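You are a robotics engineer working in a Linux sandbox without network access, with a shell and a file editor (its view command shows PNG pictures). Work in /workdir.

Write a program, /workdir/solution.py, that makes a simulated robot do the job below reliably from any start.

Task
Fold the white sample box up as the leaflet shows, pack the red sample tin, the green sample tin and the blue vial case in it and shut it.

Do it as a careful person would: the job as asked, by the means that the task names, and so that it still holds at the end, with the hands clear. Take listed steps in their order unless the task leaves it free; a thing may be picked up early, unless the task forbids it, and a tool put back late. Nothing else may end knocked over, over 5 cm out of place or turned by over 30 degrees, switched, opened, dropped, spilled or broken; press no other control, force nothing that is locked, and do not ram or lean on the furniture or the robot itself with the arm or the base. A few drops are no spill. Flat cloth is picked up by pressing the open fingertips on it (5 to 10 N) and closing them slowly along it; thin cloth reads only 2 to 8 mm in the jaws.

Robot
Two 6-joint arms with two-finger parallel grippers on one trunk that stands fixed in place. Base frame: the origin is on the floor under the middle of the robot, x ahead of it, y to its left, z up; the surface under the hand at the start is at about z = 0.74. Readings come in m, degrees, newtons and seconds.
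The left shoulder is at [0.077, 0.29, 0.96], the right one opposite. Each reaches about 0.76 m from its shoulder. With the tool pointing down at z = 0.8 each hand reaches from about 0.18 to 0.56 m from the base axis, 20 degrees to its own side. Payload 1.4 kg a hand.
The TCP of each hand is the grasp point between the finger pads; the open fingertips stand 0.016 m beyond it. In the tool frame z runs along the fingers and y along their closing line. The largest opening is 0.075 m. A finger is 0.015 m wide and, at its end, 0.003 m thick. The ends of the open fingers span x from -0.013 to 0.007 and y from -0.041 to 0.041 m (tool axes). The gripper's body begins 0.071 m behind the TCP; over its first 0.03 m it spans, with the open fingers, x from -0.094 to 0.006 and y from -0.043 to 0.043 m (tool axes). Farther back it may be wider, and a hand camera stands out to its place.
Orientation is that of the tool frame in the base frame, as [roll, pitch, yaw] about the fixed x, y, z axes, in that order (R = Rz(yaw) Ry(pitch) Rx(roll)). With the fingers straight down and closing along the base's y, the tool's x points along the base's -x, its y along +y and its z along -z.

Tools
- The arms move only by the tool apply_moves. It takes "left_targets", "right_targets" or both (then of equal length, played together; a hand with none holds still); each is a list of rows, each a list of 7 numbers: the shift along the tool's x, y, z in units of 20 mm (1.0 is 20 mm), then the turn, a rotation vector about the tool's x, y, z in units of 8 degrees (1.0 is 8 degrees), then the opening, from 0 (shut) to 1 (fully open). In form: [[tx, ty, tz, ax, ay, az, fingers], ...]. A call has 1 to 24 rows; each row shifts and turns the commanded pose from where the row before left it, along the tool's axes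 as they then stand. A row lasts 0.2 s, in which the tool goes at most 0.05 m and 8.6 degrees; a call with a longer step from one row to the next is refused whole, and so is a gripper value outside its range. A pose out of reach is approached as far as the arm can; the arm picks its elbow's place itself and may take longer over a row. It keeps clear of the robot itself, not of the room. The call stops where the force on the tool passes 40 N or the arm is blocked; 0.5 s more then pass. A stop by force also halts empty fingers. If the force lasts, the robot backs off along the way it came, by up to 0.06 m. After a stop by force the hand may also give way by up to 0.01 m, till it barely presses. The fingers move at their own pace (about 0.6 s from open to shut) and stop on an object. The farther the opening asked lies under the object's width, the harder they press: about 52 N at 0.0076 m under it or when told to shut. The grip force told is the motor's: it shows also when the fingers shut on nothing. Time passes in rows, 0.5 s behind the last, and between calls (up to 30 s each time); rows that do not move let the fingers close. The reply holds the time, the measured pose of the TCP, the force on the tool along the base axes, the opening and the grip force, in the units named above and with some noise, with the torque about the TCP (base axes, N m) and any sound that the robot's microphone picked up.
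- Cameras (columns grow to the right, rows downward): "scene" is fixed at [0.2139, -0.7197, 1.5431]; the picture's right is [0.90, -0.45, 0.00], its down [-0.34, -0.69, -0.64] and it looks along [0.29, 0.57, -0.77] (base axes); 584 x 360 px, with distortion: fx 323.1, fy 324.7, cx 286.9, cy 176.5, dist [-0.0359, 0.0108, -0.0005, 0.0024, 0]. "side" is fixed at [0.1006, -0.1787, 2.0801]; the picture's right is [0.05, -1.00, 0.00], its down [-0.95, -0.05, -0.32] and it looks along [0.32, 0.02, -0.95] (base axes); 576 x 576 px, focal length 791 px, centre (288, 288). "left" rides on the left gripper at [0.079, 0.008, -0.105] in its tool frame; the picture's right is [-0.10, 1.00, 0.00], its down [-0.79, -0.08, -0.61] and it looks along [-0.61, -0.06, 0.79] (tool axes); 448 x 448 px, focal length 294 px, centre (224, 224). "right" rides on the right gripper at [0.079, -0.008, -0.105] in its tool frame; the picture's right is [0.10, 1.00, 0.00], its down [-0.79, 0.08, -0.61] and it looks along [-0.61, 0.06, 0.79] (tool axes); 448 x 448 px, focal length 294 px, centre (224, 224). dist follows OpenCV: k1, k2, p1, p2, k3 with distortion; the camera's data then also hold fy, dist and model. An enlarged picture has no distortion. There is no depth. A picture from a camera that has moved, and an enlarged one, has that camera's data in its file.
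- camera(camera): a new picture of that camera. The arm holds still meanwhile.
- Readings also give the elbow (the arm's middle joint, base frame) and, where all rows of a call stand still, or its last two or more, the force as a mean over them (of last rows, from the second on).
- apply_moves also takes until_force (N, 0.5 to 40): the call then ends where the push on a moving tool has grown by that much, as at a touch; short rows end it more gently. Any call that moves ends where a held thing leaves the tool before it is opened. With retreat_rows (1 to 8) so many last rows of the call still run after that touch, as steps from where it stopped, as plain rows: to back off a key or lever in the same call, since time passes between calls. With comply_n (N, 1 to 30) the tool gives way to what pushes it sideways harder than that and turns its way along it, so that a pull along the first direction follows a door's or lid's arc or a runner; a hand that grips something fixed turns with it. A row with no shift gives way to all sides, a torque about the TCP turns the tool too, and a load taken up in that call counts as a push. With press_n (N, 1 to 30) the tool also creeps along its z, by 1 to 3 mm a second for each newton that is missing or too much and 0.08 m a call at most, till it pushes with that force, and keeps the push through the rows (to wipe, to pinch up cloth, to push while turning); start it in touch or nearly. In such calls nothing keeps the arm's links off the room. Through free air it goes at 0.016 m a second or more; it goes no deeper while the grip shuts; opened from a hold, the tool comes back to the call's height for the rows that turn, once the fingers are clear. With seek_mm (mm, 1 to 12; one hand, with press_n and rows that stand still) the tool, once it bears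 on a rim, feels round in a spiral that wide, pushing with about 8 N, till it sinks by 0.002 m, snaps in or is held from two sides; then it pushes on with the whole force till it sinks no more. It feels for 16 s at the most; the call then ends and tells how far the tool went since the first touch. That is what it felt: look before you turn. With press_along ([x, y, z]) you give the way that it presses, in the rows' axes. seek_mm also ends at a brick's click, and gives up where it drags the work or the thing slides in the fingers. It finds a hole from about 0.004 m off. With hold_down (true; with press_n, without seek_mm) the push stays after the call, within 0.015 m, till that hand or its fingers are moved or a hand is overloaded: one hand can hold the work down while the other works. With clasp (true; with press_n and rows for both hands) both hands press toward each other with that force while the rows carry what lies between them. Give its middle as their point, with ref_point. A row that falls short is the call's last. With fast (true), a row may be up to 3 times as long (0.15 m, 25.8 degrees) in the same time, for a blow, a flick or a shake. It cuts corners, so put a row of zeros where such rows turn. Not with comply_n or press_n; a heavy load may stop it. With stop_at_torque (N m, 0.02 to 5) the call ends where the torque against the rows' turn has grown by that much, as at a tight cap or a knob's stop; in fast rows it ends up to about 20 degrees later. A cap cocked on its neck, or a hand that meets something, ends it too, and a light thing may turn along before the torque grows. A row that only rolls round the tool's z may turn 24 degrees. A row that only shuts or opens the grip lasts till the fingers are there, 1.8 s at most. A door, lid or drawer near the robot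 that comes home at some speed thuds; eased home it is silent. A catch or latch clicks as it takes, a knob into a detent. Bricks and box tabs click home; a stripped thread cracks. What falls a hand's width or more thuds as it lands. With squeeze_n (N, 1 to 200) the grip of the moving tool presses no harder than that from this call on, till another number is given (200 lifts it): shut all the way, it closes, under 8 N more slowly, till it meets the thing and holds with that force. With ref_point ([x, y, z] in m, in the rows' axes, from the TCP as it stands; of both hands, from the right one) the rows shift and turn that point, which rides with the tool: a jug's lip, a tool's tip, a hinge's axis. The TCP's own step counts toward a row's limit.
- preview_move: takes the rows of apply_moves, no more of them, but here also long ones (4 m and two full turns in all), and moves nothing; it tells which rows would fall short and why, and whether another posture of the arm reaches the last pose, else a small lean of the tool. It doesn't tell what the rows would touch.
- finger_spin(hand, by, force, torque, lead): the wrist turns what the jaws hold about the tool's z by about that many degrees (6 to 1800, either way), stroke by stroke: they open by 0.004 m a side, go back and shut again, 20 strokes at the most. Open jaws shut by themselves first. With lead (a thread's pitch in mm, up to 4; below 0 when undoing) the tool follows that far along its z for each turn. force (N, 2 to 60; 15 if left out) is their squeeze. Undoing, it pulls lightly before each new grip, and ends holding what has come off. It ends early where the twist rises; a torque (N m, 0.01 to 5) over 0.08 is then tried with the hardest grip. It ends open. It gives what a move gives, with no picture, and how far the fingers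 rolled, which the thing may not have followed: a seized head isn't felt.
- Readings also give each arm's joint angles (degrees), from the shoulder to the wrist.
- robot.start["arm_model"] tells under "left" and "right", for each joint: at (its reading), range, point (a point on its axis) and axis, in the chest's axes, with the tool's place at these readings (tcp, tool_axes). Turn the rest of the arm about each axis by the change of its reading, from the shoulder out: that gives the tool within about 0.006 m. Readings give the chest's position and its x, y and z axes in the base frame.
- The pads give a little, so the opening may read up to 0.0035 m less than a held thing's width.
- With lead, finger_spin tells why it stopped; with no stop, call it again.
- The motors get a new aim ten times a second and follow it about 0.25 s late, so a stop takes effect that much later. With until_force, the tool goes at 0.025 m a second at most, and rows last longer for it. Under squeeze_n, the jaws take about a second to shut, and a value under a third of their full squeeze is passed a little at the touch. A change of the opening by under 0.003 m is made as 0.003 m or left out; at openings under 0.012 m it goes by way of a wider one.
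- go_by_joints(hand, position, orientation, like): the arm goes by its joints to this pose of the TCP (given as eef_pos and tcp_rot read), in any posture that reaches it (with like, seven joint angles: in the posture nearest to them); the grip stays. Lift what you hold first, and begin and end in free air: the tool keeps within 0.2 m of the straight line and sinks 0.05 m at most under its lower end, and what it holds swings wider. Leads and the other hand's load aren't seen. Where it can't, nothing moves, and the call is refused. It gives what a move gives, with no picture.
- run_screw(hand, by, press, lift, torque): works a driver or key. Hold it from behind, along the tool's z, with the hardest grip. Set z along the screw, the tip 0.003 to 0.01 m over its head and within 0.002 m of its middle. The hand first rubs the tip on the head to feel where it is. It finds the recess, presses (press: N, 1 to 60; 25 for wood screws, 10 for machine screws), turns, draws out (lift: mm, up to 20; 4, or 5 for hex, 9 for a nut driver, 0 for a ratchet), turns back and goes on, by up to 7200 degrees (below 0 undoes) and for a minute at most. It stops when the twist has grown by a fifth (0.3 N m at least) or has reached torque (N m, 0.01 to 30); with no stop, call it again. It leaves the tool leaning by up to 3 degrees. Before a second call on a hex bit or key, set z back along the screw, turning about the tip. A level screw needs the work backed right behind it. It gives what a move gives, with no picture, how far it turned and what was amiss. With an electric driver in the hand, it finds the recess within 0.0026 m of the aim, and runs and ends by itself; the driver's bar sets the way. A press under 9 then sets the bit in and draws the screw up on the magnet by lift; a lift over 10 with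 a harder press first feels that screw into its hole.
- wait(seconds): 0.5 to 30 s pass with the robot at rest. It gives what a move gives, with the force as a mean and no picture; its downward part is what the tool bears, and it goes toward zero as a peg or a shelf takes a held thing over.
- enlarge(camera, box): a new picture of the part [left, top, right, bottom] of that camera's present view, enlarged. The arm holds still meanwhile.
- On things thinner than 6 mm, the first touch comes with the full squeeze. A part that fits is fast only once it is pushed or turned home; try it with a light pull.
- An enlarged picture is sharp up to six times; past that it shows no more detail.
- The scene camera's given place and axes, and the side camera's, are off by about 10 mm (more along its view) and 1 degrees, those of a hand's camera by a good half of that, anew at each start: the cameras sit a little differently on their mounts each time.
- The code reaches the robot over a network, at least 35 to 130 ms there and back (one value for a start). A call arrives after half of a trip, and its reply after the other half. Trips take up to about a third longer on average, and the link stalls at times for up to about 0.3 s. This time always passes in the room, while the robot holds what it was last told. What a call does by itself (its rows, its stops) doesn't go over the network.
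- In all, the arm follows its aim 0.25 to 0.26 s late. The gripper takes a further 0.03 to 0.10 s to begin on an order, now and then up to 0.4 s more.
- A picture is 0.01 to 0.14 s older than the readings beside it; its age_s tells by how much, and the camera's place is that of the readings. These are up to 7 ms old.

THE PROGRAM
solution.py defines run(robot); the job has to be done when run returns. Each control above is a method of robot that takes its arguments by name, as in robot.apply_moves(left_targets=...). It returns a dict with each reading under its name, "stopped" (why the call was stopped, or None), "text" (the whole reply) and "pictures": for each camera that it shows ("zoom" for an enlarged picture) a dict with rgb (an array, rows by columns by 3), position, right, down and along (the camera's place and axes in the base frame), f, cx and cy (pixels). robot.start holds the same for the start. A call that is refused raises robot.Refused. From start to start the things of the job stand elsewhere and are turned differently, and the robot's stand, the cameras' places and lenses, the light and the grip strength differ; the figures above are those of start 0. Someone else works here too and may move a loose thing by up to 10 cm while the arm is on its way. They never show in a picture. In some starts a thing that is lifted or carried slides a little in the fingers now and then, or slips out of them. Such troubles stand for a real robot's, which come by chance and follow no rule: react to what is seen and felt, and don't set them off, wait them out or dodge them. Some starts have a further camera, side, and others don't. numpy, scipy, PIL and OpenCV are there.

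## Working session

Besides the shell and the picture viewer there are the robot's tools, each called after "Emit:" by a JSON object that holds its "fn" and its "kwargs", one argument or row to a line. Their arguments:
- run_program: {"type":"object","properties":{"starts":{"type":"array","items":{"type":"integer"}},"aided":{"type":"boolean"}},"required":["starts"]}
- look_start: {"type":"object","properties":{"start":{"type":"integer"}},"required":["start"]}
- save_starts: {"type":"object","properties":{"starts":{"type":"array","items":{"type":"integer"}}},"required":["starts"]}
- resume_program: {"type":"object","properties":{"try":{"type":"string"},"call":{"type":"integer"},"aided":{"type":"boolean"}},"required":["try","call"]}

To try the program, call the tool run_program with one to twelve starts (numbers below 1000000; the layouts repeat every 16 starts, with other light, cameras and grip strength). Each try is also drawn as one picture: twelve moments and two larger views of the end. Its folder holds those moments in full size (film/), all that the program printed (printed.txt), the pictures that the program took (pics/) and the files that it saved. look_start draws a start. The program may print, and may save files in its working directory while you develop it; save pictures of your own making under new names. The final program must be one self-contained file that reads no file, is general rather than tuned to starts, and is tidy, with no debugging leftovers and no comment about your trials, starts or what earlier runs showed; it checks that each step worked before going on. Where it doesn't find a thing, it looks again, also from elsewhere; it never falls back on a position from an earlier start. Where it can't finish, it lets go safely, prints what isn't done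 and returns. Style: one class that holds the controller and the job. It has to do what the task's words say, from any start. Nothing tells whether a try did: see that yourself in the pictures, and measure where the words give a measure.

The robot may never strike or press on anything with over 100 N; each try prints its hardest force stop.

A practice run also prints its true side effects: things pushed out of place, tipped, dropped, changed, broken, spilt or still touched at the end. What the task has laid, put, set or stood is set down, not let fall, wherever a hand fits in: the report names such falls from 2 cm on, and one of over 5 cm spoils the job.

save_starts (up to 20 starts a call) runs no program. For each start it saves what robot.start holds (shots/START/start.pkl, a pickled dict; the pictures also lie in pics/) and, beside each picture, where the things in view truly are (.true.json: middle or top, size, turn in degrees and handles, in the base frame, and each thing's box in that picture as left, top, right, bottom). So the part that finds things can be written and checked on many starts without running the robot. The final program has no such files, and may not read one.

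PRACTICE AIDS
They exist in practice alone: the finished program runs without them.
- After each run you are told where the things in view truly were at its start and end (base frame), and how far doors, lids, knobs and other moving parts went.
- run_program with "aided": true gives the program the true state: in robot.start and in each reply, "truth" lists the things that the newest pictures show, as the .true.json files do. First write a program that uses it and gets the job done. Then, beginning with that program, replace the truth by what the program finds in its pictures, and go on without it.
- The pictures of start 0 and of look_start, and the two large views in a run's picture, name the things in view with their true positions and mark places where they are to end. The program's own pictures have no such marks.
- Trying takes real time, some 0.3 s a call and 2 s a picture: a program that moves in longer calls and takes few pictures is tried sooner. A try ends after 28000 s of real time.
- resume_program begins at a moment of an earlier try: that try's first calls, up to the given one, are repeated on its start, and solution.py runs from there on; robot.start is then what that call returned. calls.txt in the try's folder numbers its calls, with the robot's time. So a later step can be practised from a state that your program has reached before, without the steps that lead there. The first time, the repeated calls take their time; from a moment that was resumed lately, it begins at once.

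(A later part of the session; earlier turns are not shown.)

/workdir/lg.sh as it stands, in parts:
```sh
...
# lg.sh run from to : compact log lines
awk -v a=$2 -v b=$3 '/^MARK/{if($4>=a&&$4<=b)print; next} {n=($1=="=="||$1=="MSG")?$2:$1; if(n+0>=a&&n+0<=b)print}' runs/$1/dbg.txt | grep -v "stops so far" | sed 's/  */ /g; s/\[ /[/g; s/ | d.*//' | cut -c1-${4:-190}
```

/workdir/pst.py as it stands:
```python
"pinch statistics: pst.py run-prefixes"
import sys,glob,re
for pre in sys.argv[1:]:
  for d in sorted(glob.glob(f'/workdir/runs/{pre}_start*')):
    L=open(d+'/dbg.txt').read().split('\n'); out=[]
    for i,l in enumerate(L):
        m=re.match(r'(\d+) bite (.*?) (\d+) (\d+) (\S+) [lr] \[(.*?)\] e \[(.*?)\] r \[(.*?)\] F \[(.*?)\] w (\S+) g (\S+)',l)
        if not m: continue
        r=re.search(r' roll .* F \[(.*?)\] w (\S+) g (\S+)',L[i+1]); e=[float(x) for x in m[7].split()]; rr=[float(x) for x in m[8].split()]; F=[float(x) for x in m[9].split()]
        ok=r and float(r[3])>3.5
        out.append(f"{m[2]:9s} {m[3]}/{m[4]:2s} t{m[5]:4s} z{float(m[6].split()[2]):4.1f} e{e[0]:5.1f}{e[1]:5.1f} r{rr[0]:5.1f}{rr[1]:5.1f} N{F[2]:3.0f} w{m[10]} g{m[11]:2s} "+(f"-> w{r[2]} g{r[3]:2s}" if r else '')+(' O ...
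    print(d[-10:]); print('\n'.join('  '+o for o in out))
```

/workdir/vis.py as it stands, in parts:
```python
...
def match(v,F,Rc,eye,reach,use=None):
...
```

```bash
cd /workdir && cat > sw.sh <<'E'
#!/bin/bash
# sw.sh run 'step regex' key : lags along a sweep
awk -v p="$2" '/^== /{on=($0~p)} on&&/ (leg [0-9]+|peak|look) r/' runs/$1/dbg.txt | sed 's/  */ /g; s/\[ /[/g; s/ | d.*//' | awk -v k=$3 '/leg|peak/{match($0,/e \[[^]]*\]/); e=substr($0,RSTART+2,RLENGTH-2); match($0,/F \[[^]]*\]/); f=substr($0,RSTART,RLENGTH); match($0,k"=[0-9]+"); printf "%s %s %s %s; ", $3, e, f, substr($0,RSTART,RLENGTH)} /look/{print; } END{print ""}'
E
chmod +x sw.sh; python3 pst.py 074; ./sw.sh 074_start9 "raise the near side" ns;  ./sw.sh 074_start9 "fold the near wing" nw
```

```text
074_start9
  near side 40/0  t-3.5 z-0.4 e -0.5 -2.6 r -0.3  0.4 N 28 w46.0 g11 -> w45.6 g9  OK
  near wing 46/0  t-3.5 z 0.2 e -0.8 -0.8 r  0.1 -0.1 N 26 w36.5 g13 -> w28.9 g0  --
  near wing 46/0  t-2.5 z 0.7 e  1.2 -0.3 r  0.2 -0.2 N 27 w37.2 g14 -> w29.3 g0  --
  near wing 46/0  t-4.5 z 0.4 e -1.3 -1.6 r -0.4  0.3 N 25 w36.5 g12 -> w36.5 g11 OK
  far wing  54/0  t-2.0 z-2.5 e -9.8  1.1 r  0.1  2.3 N 21 w36.1 g13 -> w29.3 g0  --
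  far wing  54/0  t-1.0 z-2.4 e -9.4 -2.2 r  0.3  2.2 N 21 w36.5 g14 -> w25.8 g0  --
  far wing  54/0  t-3.5 z-3.5 e -5.5 -0.4 r  0.5  1.6 N 21 w35.7 g12 -> w27.7 g0  --
  far wing  54/0  t-2.0 z-2.6 e -8.2  1.7 r -0.1  2.4 N 21 w37.6 g10 -> w26.2 g0  --
  far wing  54/0  t-1.0 z-2.7 e-10.8 -0.4 r -0.2  2.7 N 22 w37.6 g14 -> w35.3 g7  OK
  flap      54/0  t-2.0 z-1.5 e  0.9  4.6 r  1.2  0.3 N 23 w35.7 g11 -> w35.3 g10 OK
  inner     44/0  t-2.0 z-1.8 e -0.8 -4.4 r -0.4 -0.2 N 23 w42.6 g11 -> w35.0 g0  --
  inner     44/0  t-1.0 z-1.5 e -1.1 -4.5 r -0.2 -0.2 N 22 w43.3 g14 -> w42.6 g11 OK
214 look r ok 134 - 10 dp [0.3 -3.4 -0.5] dr [-0.7 -0.2 0.1] ns=19(1, 0)
29 [0.7 0.9 -1.5] F [-3.1 0.1 -2.4] ns=23; 47 [-5.1 0.6 -3.9] F [-4.5 1.8 -3.3] ns=32; 65 [-8.7 -0.7 -4.6] F [-7.9 -0.6 -0.9] ns=46; 83 [4.5 -0.4 2.9] F [-7. -2.9 1. ] ns=82; 101 [6. -0.3 1.8] F [-8.1 -4.2 1.5] ns=103; 118 [7.3 -0.3 0.1] F [-6. -2.9 4. ] ns=123; 136 [3.3 -0.9 0.7] F [-8. -2.8 6.2] ns=136; 154 [0.6 -0.7 3.9] F [-9.1 -2.1 18.5] ns=145; r [5.8 -0.3 -4.7] F [-7.5 -1.1 14.1] ns=160; 227 look r ok 115 - 61 dp [-3.2 -1.1 -0.2] dr [-0.2 0. -0.6] ns=81(0, 0) nfe=-23(3, 24) nbe=-40(19, 4)
229 look r ok 123 - 58 dp [1. 1. 0.4] dr [0.1 -0.2 -0. ] ns=81(0, 0)
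91 [2.3 2.3 -0.7] F [-4. -3.2 1.3] ns=93; 108 [2.3 1.5 -0.2] F [-5.5 -2.3 1. ] ns=110; 125 [5. 1.8 -2.8] F [-5.9 -2.6 1.5] ns=131; 141 [5.4 0.6 -3.8] F [-7.7 -2.4 3.2] ns=150; 158 [2.1 0.9 -1.8] F [-8.1 -1.9 14. ] ns=160; r [2.5 0.9 -2.2] F [-8.5 -1. 13.9] ns=160; 239 look r ok 103 - 53 dp [-0.2 -0.3 0.3] dr [-0. -0. -0.1] ns=94(0, 0) nfe=-38(3, 26) nbe=-43(8, 0)

351 look r ok 138 - 29 dp [0.1 0.5 0.8] dr [0.4 -0.2 0. ] nw=24(47, 0)
34 [1.7 -0.5 1.4] F [-3.5 0.8 -3.5] nw=28; 52 [-5.4 -0.6 -2.3] F [-6.6 -0.2 1.2] nw=32; 70 [-10.2 -1.1 -3.7] F [-8.5 1. 0.7] nw=44; 88 [-1.8 -0.8 2.4] F [-8.3 -1.2 3.3] nw=78; 106 [6.6 0.3 1. ] F [-7.4 0.1 3.5] nw=110; 125 [6.1 0.1 -0.5] F [-7.7 0. 2.1] nw=129; 143 [3.7 -0.1 -1.9] F [-5.9 0.2 4.7] nw=148; 161 [2.5 -0.1 -3. ] F [-4. 0.8 4.8] nw=167; r [2.6 -0.1 -3. ] F [-4.3 1.1 4.6] nw=167; 364 look r ok 162 - 16 dp [-0.2 -0.2 0.3] dr [0.2 -0. 0.1] nw=97(0, 0)
```

```bash
cd /workdir && wc -l src/*.py && cat mk.sh && cat exp/all.py
```

```text
  224 src/a_geom.py
  247 src/b_vision.py
  373 src/c_ctl.py
  309 src/d_fold.py
  135 src/e_lid.py
  216 src/f_items.py
  132 src/g_job.py
   99 src/x_dbg.py
 1735 total
#!/bin/bash
# mk.sh exp.py [mark.pkl] : library + debug layer + experiment (+ saved state for resume_program) -> solution.py
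cd /workdir; cat src/[a-h]_*.py src/x_dbg.py $1 > solution.py
[ -n "$2" ] && python3 -c "
import base64,zlib,pickle;b=open('$2','rb').read();print('SAVED=%r'%base64.b64encode(zlib.compress(b)));import sys;print('resume at call',pickle.loads(b)['n'],file=sys.stderr)" >> solution.py
python3 -c "import ast;ast.parse(open('/workdir/solution.py').read())"


def run(robot):
    Dbg.make(robot).go()
```

```bash
cd /workdir && cat src/a_geom.py src/b_vision.py
```

```text
"""Folds the sample box, packs the two tins and the vial case in it and shuts it.

All work is planned in the box's frame, in millimetres and degrees: X across the box (away from
the robot), Y toward the front wall, Z up from the table. The arms' readings are several degrees
off, so each hand is calibrated on the way by fitting a model of the box to its camera's pictures.
"""
import re
from contextlib import suppress
from functools import partial
from itertools import product
from types import SimpleNamespace as Record

import cv2
import numpy as np
from scipy.ndimage import map_coordinates
from scipy.optimize import least_squares
from scipy.spatial.transform import Rotation

LEFT, RIGHT = 'left', 'right'
OTHER = {LEFT: RIGHT, RIGHT: LEFT}


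def vec(*values):
    return np.array(values, float)


def rot(vector):
    """Matrix of a rotation vector in degrees."""
    return cv2.Rodrigues(np.radians(np.array(vector, float)))[0]


def rotvec(matrix):
    """Rotation vector of a matrix, in degrees."""
    return np.degrees(Rotation.from_matrix(matrix).as_rotvec())


def rx(angle):
    return rot((angle, 0, 0))


def ry(angle):
    return rot((0, angle, 0))


def rz(angle):
    return rot((0, 0, angle))


def sin(angle):
    return np.sin(np.radians(angle))


def cos(angle):
    return np.cos(np.radians(angle))


def norm(vector):
    return float(np.linalg.norm(vector))


# ---------------------------------------------------------------- the arms

JOINTS = [0, 1, 3, 4, 5, 6]                     # the third of the seven readings is no joint
USUAL_TORQUES = vec(0, 10.5, 4.8, .3, 0, 0)     # of the arm's weight, N m
DEAD_BAND = vec(.33, 1.3, .75, .62, .65, .65)   # lag of each joint by friction, degrees
LOADED_BAND = vec(0, .1, 0, 0, 0, 0)            # and what each further N m adds to it
STIFFNESS = np.radians(vec(80, 80, 80, 10, 10, 10))  # of each joint's servo, N m a degree
TIP = vec(0, 0, 16)                             # the fingers' end, from the TCP
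FULL_OPENING = 75.
DOWN = np.diag([-1., 1, -1])
UP = vec(0, 0, 1)


def tool(yaw=0, lean=0, toward=0):
    """Tool turned by yaw about the vertical, its fingers leant to point toward an azimuth."""
    return rz(toward) @ ry(-lean) @ rz(yaw - toward) @ DOWN


def push(x=0, y=0, z=0, at=(0, 0, 0)):
    """The load (N and N m) of a force that the hand exerts at an offset from the fingers' end."""
    return np.r_[x, y, z, np.cross(at, (x, y, z)) / 1000]


def landing(place, load):
    """Stations that bring the fingers down gently on a place and then build up a load."""
    return [*(place + height * UP for height in (14, 10, 7, 5, 3, 1.5, 0)),
            *((None, None, None, load * part) for part in (.04, .08, .13, .2, .35, 1))]


def make_chain(model, chest):
    axes = np.array(model['axis'])[JOINTS]
    return Record(at=np.array(model['at'])[JOINTS], range=np.array(model['range'])[JOINTS].T,
                  points=(np.array(model['point'])[JOINTS] + chest) * 1000,
                  axes=axes / np.linalg.norm(axes, axis=1)[:, None],
                  tcp=(np.array(model['tcp']) + chest) * 1000,
                  turn=Rotation.from_matrix(np.array(model['tool_axes']).T).as_matrix())


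def forward(chain, q):
    """TCP, tool axes, Jacobian (mm and degrees per degree) and the joints' places."""
    turn, shift, points, axes = np.eye(3), np.zeros(3), np.zeros((6, 3)), np.zeros((6, 3))
    for i, angle in enumerate(q - chain.at):
        points[i], axes[i] = turn @ chain.points[i] + shift, turn @ chain.axes[i]
        turn = turn @ rot(chain.axes[i] * angle)
        shift = points[i] - turn @ chain.points[i]
    tcp = turn @ chain.tcp + shift
    return tcp, turn @ chain.turn, np.vstack([np.radians(np.cross(axes, tcp - points)).T, axes.T]), points


def inverse(chain, tcp, turn, q, slack=0):
    """Joint angles near q for a pose, and by how many millimetres they miss it."""
    weight = vec(1, 1, 1, 3, 3, 3)
    for _ in range(40):
        place, axes, jacobian, _ = forward(chain, q)
        error = np.r_[tcp - place, rotvec(turn @ axes.T)] * weight
        if np.abs(error).max() < .01:
            break
        jacobian = jacobian * weight[:, None]
        step = np.linalg.solve(jacobian.T @ jacobian + .02 * np.eye(6), jacobian.T @ error)
        q = np.clip(q + step * min(1, 10 / np.abs(step).max()), chain.range[0] - slack, chain.range[1] + slack)
    return q, norm(error)


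def gravity_torques(chain, q):
    """Rough weight torque on each joint (N m); the joints' flex and play follow it."""
    tcp, turn, jacobian, points = forward(chain, q)
    masses = [(1, 1.3, points[1:3].mean(0)), (2, 1., points[2:4].mean(0)), (3, .45, points[3:5].mean(0)),
              (4, .4, points[5]), (5, .6, tcp + turn @ vec(-40, 0, -90))]
    return np.array([sum(np.cross(place - points[j], vec(0, 0, -.00981 * mass)) @ jacobian[3:, j]
                         for link, mass, place in masses if link >= j) for j in range(6)])


# ---------------------------------------------------------------- the box

CARD = 3.


def set_angle(peak):
    """The angle that a crease keeps after it was held at peak for some seconds."""
    return max(.62 * peak - 6, min(peak, 6))


def mirrored(half):
    return half + [(-x, y) for x, y in half[::-1]]


def make_panels():
    """Each panel of the flat blank: parent, hinge point, hinge axis, outline, the outline's creases."""
    panels = {
        'base': (None, (0, 0), (1, 0), mirrored([(86.5, -81.6), (86.5, 81.6)]), (0, 1, 2, 3)),
        'front': ('base', (0, 81.6), (1, 0), mirrored([(86.4, 81.6), (87.9, 86.5), (87.9, 130.6)]), (0, 2, 4, 5)),
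        'top': ('front', (0, 130.6), (1, 0), mirrored([(83.5, 130.6), (83.5, 137.5)]), (1, 3)),
        'inner': ('top', (0, 137.5), (1, 0), mirrored([(83.5, 137.5), (80.6, 183.9), (65.1, 183.9), (63.1, 186.9),
                                                       (32.2, 186.9), (30, 183.9)]), (2, 4, 6, 8, 11)),
        'back': ('base', (0, -81.6), (-1, 0), mirrored([(86.3, -130.6), (86.3, -81.6)]), (1, 3)),
        'lid': ('back', (0, -130.6), (-1, 0), mirrored([(82.3, -283.2), (82.3, -130.6)]), (0, 1, 2, 3)),
        'flap': ('lid', (0, -283.2), (-1, 0), mirrored([(65, -323.3), (76.9, -283.2)]), (1,))}
    pairs = {
        'side': ('base', (86.5, 0), (0, -1), [(86.5, -78.2), (135.8, -78.2), (135.8, 78.2), (86.5, 78.2)], (0, 2, 3)),
        'front ear': ('side', (0, 78.2), (1, 0),
                      [(90, 78.2), (133.7, 78.2), (133.7, 117.8), (123.5, 137.8), (90, 137.8)], (0,)),
        'back ear': ('side', (0, -78.2), (-1, 0),
                     [(90, -78.2), (90, -134.3), (123.4, -134.3), (133.7, -114.5), (133.7, -78.2)], (4,)),
        'wing': ('lid', (82.3, 0), (0, -1), [(82.3, -137.4), (82.3, -276.4), (122.9, -260.2), (122.9, -182),
                                             (114.7, -165.4), (106.6, -152.9), (97.3, -143.2), (89.6, -138.4)], (0,))}
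    for name, (parent, hinge, axis, outline, creases) in pairs.items():
        for sign, which in ((1, 'far '), (-1, 'near ')):
            panels[which + name] = (which + parent if parent == 'side' else parent, (sign * hinge[0], hinge[1]),
                                    (axis[0], sign * axis[1]), [(sign * x, y) for x, y in outline], creases)
    return panels


PANELS = make_panels()
NAMES = list(PANELS)
SLOTS = [[(s * 29.6, 72.5), (s * 65.8, 72.5), (s * 65.8, 77), (s * 29.6, 77)] for s in (1, -1)]
HULLS = {name: cv2.convexHull(np.array(panel[3], np.float32))[:, 0].astype(float) for name, panel in PANELS.items()}


# The panels that are lifted from the table: where on the crease, which way they lie from it, and how far.
CREASES = {'far side': ((86.5, -45), 0, 49.3), 'near side': ((-86.5, -35), 180, 49.3), 'inner': ((-10, 137.5), 90, 46.4),
           'far wing': ((82.3, -222), 0, 40.6), 'near wing': ((-82.3, -222), 180, 40.6), 'flap': ((0, -283.2), -90, 40.1)}


def panel_frames(folds):
    """For each panel the turn and shift that take its flat coordinates to the box's."""
    frames = {'base': (np.eye(3), np.zeros(3))}
    for name in NAMES[1:]:
        parent, hinge, axis = PANELS[name][:3]
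        turn, shift = frames[parent]
        hinge, fold = vec(*hinge, CARD / 2), rot(vec(*axis, 0) * folds.get(name, 0))
        frames[name] = turn @ fold, shift + turn @ (hinge - fold @ hinge)
    return frames


def winding(outline):
    edges = np.roll(outline, -1, 0) - outline
    return edges, np.sign(np.sum(outline[:, 0] * edges[:, 1] - outline[:, 1] * edges[:, 0]))


def make_samples(gap=4.):
    """Points on the edges: panel, x, y, tangent, normal into the card, and the panel whose fold makes it an edge."""
    corners = {('top', 1): 'inner', ('top', 3): 'top', ('lid', 0): 'far wing', ('lid', 2): 'near wing', ('lid', 3): 'flap'}
    samples = []
    for k, name in enumerate(NAMES):
        loops = [(*PANELS[name][3:], 1)] + [(slot, (), -1) for slot in SLOTS if name == 'base']
        for outline, creases, sense in loops:
            outline = np.array(outline, float)
            edges, sign = winding(outline)
            for i, edge in enumerate(edges):
                count, along, fold = max(1, round(norm(edge) / gap)), edge / norm(edge), corners.get((name, i))
                inward = along[::-1] * (-1, 1) * sign * sense
                first = outline[i] - inward * CARD / 2 * bool(fold)
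                samples += [(k, *(first + edge * (j + .5) / count), *along, *inward, NAMES.index(fold or 'base'))
                            for j in range(count) if fold or i not in creases]
    return np.array(samples)


SAMPLES = make_samples()


def inside(hull, points):
    edges, sign = winding(hull)
    offsets = points[:, None] - hull
    return (sign * (edges[:, 0] * offsets[..., 1] - edges[:, 1] * offsets[..., 0]) > 0).all(1)


# ---------------------------------------------------------------- pictures

def make_view(picture):
    rgb = np.asarray(picture['rgb'])
    gray = cv2.GaussianBlur(rgb.astype(np.float32).mean(2), (0, 0), .7)
    white = np.percentile(gray, 96)
    dark = cv2.morphologyEx((gray < .33 * white).astype(np.uint8), cv2.MORPH_OPEN, np.ones((9, 9), np.uint8))
    return Record(rgb=rgb, gray=gray, white=white, dark=cv2.dilate(dark, np.ones((7, 7), np.uint8)),
                  size=vec(*gray.shape[::-1]), eye=np.array(picture['position']) * 1000,
                  turn=Rotation.from_matrix(np.array([picture[k] for k in ('right', 'down', 'along')]).T).as_matrix(),
                  focal=vec(picture['f'], picture.get('fy', picture['f'])),
                  centre=vec(picture['cx'], picture['cy']) - .5, dist=picture.get('dist'))


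def project(view, points):
    """Pixels of points that are given in the camera's frame."""
    flat = points[..., :2] / np.maximum(points[..., 2:], 1)
    if view.dist is not None:
        k1, k2, p1, p2, k3 = view.dist
        x, y = flat[..., 0], flat[..., 1]
        r = np.minimum(x * x + y * y, 2)
        scale = 1 + r * (k1 + r * (k2 + r * k3))
        flat = np.stack([x * scale + 2 * p1 * x * y + p2 * (r + 2 * x * x),
                         y * scale + p1 * (r + 2 * y * y) + 2 * p2 * x * y], -1)
    return flat * view.focal + view.centre


def sample(image, pixels, order=1):
    return map_coordinates(image, [pixels[..., 1], pixels[..., 0]], order=order, mode='nearest')


def find_tip(view, mount, opening, side):
    """An open fingertip and the way in which the hand's camera sees it, in the tool's frame; None unless it stands out."""
    tip = vec(4.5, side * (opening / 2 + 2), 15)
    pixel, beside = project(view, (vec(tip, tip + (0, 20, 0)) - mount.eye) @ mount.turn)
    across = (beside - pixel) / norm(beside - pixel)
    down, grid = vec(-across[1], across[0]), np.arange(-45, 45, .25)
    patch = sample(view.rgb.astype(np.float32).mean(2), pixel + grid[None, :, None] * across + grid[:, None, None] * down, 3)
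    dark, light = np.percentile(patch[-80:], 8), np.median(patch[:200])
    count, labels, stats, _ = cv2.connectedComponentsWithStats((patch < (dark + light) / 2).astype(np.uint8))
    fingers = [i for i in range(1, count) if 0 < stats[i, 1] < len(grid) - 56 and stats[i, 1] + stats[i, 3] == len(grid)]
    if not fingers or light < 1.8 * dark:
        return None
    finger = max(fingers, key=lambda i: stats[i, 4])
    top = stats[finger, 1]
    widths = (labels[[top + 12, top + 32, top + 56]] == finger).sum(1) / 4
    if not ((5.5, 8.5, 12.5) < widths).all() or not (widths < (10.5, 16.5, 24.5)).all():
        return None
    column = np.nonzero(labels[top:top + 4] == finger)[1].mean()
    ray = mount.turn @ np.r_[(pixel + (grid[0] + column / 4) * across + grid[top] * down - view.centre) / view.focal, 1]
    return tip, ray / norm(ray)


def find_eye(sightings, mount):
    """The hand camera's true place in the tool's frame, where the rays to both fingertips meet."""
    planes = [(tip, np.eye(3) - np.outer(ray, ray)) for tip, ray in sightings]
    eye = np.linalg.solve(sum(plane for _, plane in planes), sum(plane @ tip for tip, plane in planes))
    return eye if norm(planes[0][1] @ (eye - planes[0][0])) < .9 and norm(eye - mount.eye) < 24 else None


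def edge_points(frames, eye, index, face=None):
    """Edge samples on the card's face that looks at the eye: points, tangents, inward normals, face, face normals."""
    samples = SAMPLES[index]
    panel = samples[:, 0].astype(int)
    turns, shifts = (np.array([frames[name][i] for name in NAMES])[panel] for i in (0, 1))
    points, tangents, inward = (turns[..., 0] * samples[:, i, None] + turns[..., 1] * samples[:, i + 1, None]
                                for i in (1, 3, 5))
    normals = turns[..., 2]
    points = points + shifts + CARD / 2 * normals
    if face is None:
        face = np.sign(((eye - points) * normals).sum(1))
    return points + CARD / 2 * face[:, None] * normals, tangents, inward, face, normals


def hidden(frames, eye, points, owner):
    covered = np.zeros(len(points), bool)
    for k, name in enumerate(NAMES):
        turn, shift = frames[name]
        origin, local = (eye - shift) @ turn - (0, 0, CARD / 2), (points - shift) @ turn - (0, 0, CARD / 2)
        behind = np.flatnonzero((local[:, 2] * origin[2] < 0) & (owner != k))
        local = local[behind]
        crossing = local + (origin - local) * (local[:, 2] / (local[:, 2] - origin[2]))[:, None]
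        covered[behind[inside(HULLS[name], crossing[:, :2])]] = True
    return covered


def match_edges(view, folds, turn, eye, reach):
    """Finds the picture's edge beside each edge sample that a camera (turn, eye in the box's frame) should see."""
    frames = panel_frames(folds)
    index = np.flatnonzero(np.array([folds.get(name, 90) > 55 for name in NAMES])[SAMPLES[:, 7].astype(int)])
    points, tangents, inward, face, normals = edge_points(frames, eye, index)
    local, rays = (points - eye) @ turn, eye - points
    pixels = project(view, local)
    shown = ((local[:, 2] > 30) & (pixels > 3).all(1) & (pixels < view.size - 4).all(1)
             & (np.abs((rays * normals).sum(1)) > .12 * np.linalg.norm(rays, axis=1)))
    shown &= (SAMPLES[index, 7] == 0) | (face < 0)
    shown[shown] = ~hidden(frames, eye, points[shown], SAMPLES[index[shown], 0])
    raised = np.abs(normals[shown, 2:]) < .8     # such a panel may be in the shade, and darker than what lies behind it
    index, tangents, inward, face, pixels, local = (a[shown] for a in (index, tangents, inward, face, pixels, local))
    along = project(view, local + tangents @ turn) - pixels
    along /= np.linalg.norm(along, axis=1)[:, None] + 1e-9
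    outward = along[:, ::-1] * (1, -1)
    outward *= -np.sign(((project(view, local + inward @ turn) - pixels) * outward).sum(1))[:, None]
    steps = np.arange(-reach - 3, reach + 3.1)
    line = pixels[:, None] + steps[:, None] * outward[:, None]
    profile = sum(sample(view.gray, line + side * along[:, None]) for side in (-1.5, 0, 1.5)) / 3 / view.white
    fall = profile[:, :-2] - profile[:, 2:]
    fall = np.maximum(fall, -.5 * fall * raised)
    middle, line, steps = fall[:, 2:-2], line[:, 3:-3], steps[3:-3]
    peaks = ((middle >= fall[:, 1:-3]) & (middle > fall[:, 3:-1]) & (middle > .05) & (profile[:, :-6] > .45 - .17 * raised)
             & (sample(view.dark, line, 0) == 0) & (line > 2).all(2) & (line < view.size - 3).all(2))
    score = np.where(peaks, np.minimum(middle, .15) * np.exp(-.7 * (steps / reach) ** 2), 0)
    rows, best = np.arange(len(index)), score.argmax(1)
    before, peak, after = (fall[rows, best + i] for i in (1, 2, 3))
    offset = steps[best] + np.clip(.5 * (before - after) / np.minimum(before - 2 * peak + after, -1e-6), -.5, .5)
    hit = score[rows, best] > 0
    return Record(index=index[hit], face=face[hit], normal=outward[hit], pixels=(pixels + offset[:, None] * outward)[hit],
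                  shown=index[(sample(view.dark, pixels, 0) == 0) & (profile[:, reach] > .33)], expected=pixels)


def fit_edges(view, model, reaches, x):
    """Fits model(x) = (folds, camera turn, eye) to a picture; x has a standard normal prior."""
    size = len(x)
    for reach in reaches:
        folds, turn, eye = model(x)
        found = match_edges(view, folds, turn, eye, reach)

        def misfit(at):
            folds, turn, eye = model(at)
            points = edge_points(panel_frames(folds), eye, found.index, found.face)[0]
            return ((project(view, (points - eye) @ turn) - found.pixels) * found.normal).sum(1)

        error, step = misfit(x), np.zeros(size)
        jacobian = np.array([(misfit(x + nudge * 1e-3) - error) * 1e3 for nudge in np.eye(size)]).T
        for scale in np.geomspace(reach, max(reach / 5, .7), 6):
            weight = 1 / (1 + ((error + jacobian @ step) / scale) ** 2) ** 2 / max(1.5, reach / 2) ** 2
            information = jacobian.T @ (jacobian * weight[:, None]) + np.eye(size)
            step = -np.linalg.solve(information, jacobian.T @ (weight * error) + x)
        x = x + step
    fitting = found.index[np.abs(error + jacobian @ step) < 1.2]
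    missing = np.setdiff1d(found.shown, fitting)
    return Record(x=x, cov=np.linalg.inv(information), fitting=fitting, missing=missing, found=found, folds=model(x)[0],
                  score=len(fitting) - .25 * len(missing) - 1.5 * x @ x)


def support(fit, name):
    """How many of a panel's edge samples a fit found in the picture, and how many it missed."""
    return tuple(int((SAMPLES[index, 0] == NAMES.index(name)).sum()) for index in (fit.fitting, fit.missing))


def own_shape(view, eye, turn, opening):
    """Where a hand's camera (eye and turn in the tool's frame) sees its own fingers, generously."""
    points = [(5, side * (opening / 2 + out), z) for side, out, z in ((1, 6, 20), (1, 36, -45), (-1, 36, -45), (-1, 6, 20))]
    outline = project(view, (np.array(points) - eye) @ turn)
    mask = cv2.fillConvexPoly(np.zeros_like(view.dark), outline.astype(np.int32), 1)
    mask[int(outline[:, 1].max()) - 15:] = 1
    return mask


# ---------------------------------------------------------------- the bench and the items

TABLE = 740.
CELL = 4.
BENCH_X, BENCH_Y = np.arange(100, 800, CELL), np.arange(-780, 440, CELL)
RIM = np.array([(24.5 * cos(angle), 24.5 * sin(angle)) for angle in range(0, 360, 15)])
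CASE = np.array(mirrored([(36, -21), (37.5, -19.5), (37.5, 19.5), (36, 21)]))
# Each item's colour channel, outline, width in the jaws, lowest coloured height, and its spot in the box.
ITEMS = {'red sample tin': Record(channel=0, outline=RIM, width=49, foot=12, spot=(-30, 27)),
         'green sample tin': Record(channel=1, outline=RIM, width=49, foot=12, spot=(-30, -34)),
         'blue vial case': Record(channel=2, outline=CASE, width=42, foot=1, spot=(34, 8))}
ITEM_HEIGHT = 21.


def flat(points, height=0.):
    return np.c_[points, np.full(len(points), height)]


def plan_view(view):
    """The picture's colours laid out on the table's plane (rows along x, columns along y), and where it shows that."""
    points = np.stack([*np.meshgrid(BENCH_X, BENCH_Y, indexing='ij'), np.full((len(BENCH_X), len(BENCH_Y)), TABLE)], -1)
    local = (points - view.eye) @ view.turn
    pixels = project(view, local)
    shown = (local[..., 2] > 50) & (pixels > 0).all(2) & (pixels < view.size - 1).all(2)
    return cv2.remap(cv2.GaussianBlur(view.rgb.astype(np.float32), (0, 0), .7), pixels.astype(np.float32), None, 1), shown


def find_blank(view):
    """The flat blank's x, y and yaw in the base frame, and how much of its outline shows there."""
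    colours, shown = plan_view(view)
    shade = np.log(colours.mean(2) + 8)
    slopes = np.dstack([cv2.Sobel(shade, -1, 0, 1, ksize=5), cv2.Sobel(shade, -1, 1, 0, ksize=5)]) / 48
    slopes *= (cv2.erode(shown.astype(np.uint8), np.ones((7, 7))) / np.hypot(np.linalg.norm(slopes, axis=2), .12))[..., None]
    points = SAMPLES[SAMPLES[:, 7] == 0]
    outer = ~np.any([inside(hull, points[:, 1:3] - 8 * points[:, 5:7]) for hull in HULLS.values()], 0)
    best, half = (0, None), 88
    padded = cv2.copyMakeBorder(slopes.astype(np.float32), half, half, half, half, cv2.BORDER_CONSTANT)
    for yaw in np.arange(-60, 60.1, 1.5):
        turn, pattern = rz(yaw)[:2, :2], np.zeros((2 * half + 1, 2 * half + 1, 2), np.float32)
        np.add.at(pattern, tuple(np.round(points[outer, 1:3] @ turn.T / CELL + half).astype(int).T), points[outer, 5:7] @ turn.T)
        _, score, _, (column, row) = cv2.minMaxLoc(cv2.matchTemplate(padded, pattern, cv2.TM_CCORR) / outer.sum())
        best = max(best, (score, (BENCH_X[row], BENCH_Y[column], yaw)), key=lambda entry: entry[0])
    return best


def find_table_edge(view, blank):
    """How far the table's near edge lies before the blank's middle: the first long step in colour along y."""
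    colours, shown = plan_view(view)
    shade = np.log(colours + 8)
    offsets = np.stack(np.meshgrid(BENCH_X[1:-1] - blank[0], BENCH_Y - blank[1], indexing='ij'), -1)
    across, along = np.moveaxis(offsets @ rz(blank[2])[:2, :2], 2, 0)
    usable = shown[2:] & shown[:-2] & (offsets[..., 0] < -60) & ((np.abs(across) > 150) | (np.abs(along + 70) > 270))
    steps, rows = usable & (np.abs(shade[2:] - shade[:-2]).mean(2) > .12), np.arange(len(usable))[:, None]
    lines = [np.clip(rows + np.round(tilt * offsets[..., 1] / CELL).astype(int), 0, rows[-1]) for tilt in np.linspace(-.04, .04, 9)]
    shares = np.max([np.take_along_axis(steps, line, 0).sum(1) for line in lines], 0) / np.maximum(usable.sum(1), 150)
    return blank[0] - BENCH_X[np.flatnonzero(shares >= .55 * shares.max())[-1]]


def find_item(view, name, turn, eye):
    """An item's place, yaw and misfit (mm) in a frame whose z = 0 it lies on; turn and eye are the camera's there."""
    item, colours = ITEMS[name], cv2.GaussianBlur(view.rgb.astype(np.float32), (0, 0), .8)
    own = colours[..., item.channel]
    mask = ((own - np.delete(colours, item.channel, 2).max(2)) / (own + 25) > .17).astype(np.uint8)
    corners = np.vstack([flat(item.outline, item.foot), flat(item.outline, ITEM_HEIGHT)])
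    ways, best = RIM / 24.5, None

    def outline(x):
        return project(view, (corners @ rz(x[3]).T + x[:3] - eye) @ turn)

    for contour in cv2.findContours(cv2.morphologyEx(mask, cv2.MORPH_OPEN, np.ones((2, 2)), anchor=(0, 0)) & mask,
                                    cv2.RETR_EXTERNAL, cv2.CHAIN_APPROX_NONE)[0]:
        hull = cv2.convexHull(contour)[:, 0].astype(np.float32)
        ray = turn @ np.r_[((hull.min(0) + hull.max(0)) / 2 - view.centre) / view.focal, 1]
        depth = (ITEM_HEIGHT * .75 - eye[2]) / min(ray[2], -1e-3)
        start, scale = np.r_[(eye + ray * depth)[:2], 0, 0], depth / view.focal[0]
        share = cv2.contourArea(hull) / max(cv2.contourArea(cv2.convexHull(outline(start).astype(np.float32))), 1)
        if not (.3 < share < 2.5 and depth < 1800 and len(contour) > 14):
            continue
        reach = (hull @ ways.T).max(0) + .3
        for yaw in (0,) if item.outline is RIM else (0, 60, 120):
            fit = least_squares(lambda x: np.r_[((outline(x) @ ways.T).max(0) - reach) * scale, x[2] / 2.5, (x[3] - yaw) / 100],
                                start + (0, 0, 0, yaw), max_nfev=25)
            misfit = norm(fit.fun) / np.sqrt(len(ways))
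            if best is None or misfit < best.misfit:
                best = Record(place=fit.x[:3] if misfit < 3 else start[:3], yaw=fit.x[3], misfit=misfit)
    return best
```

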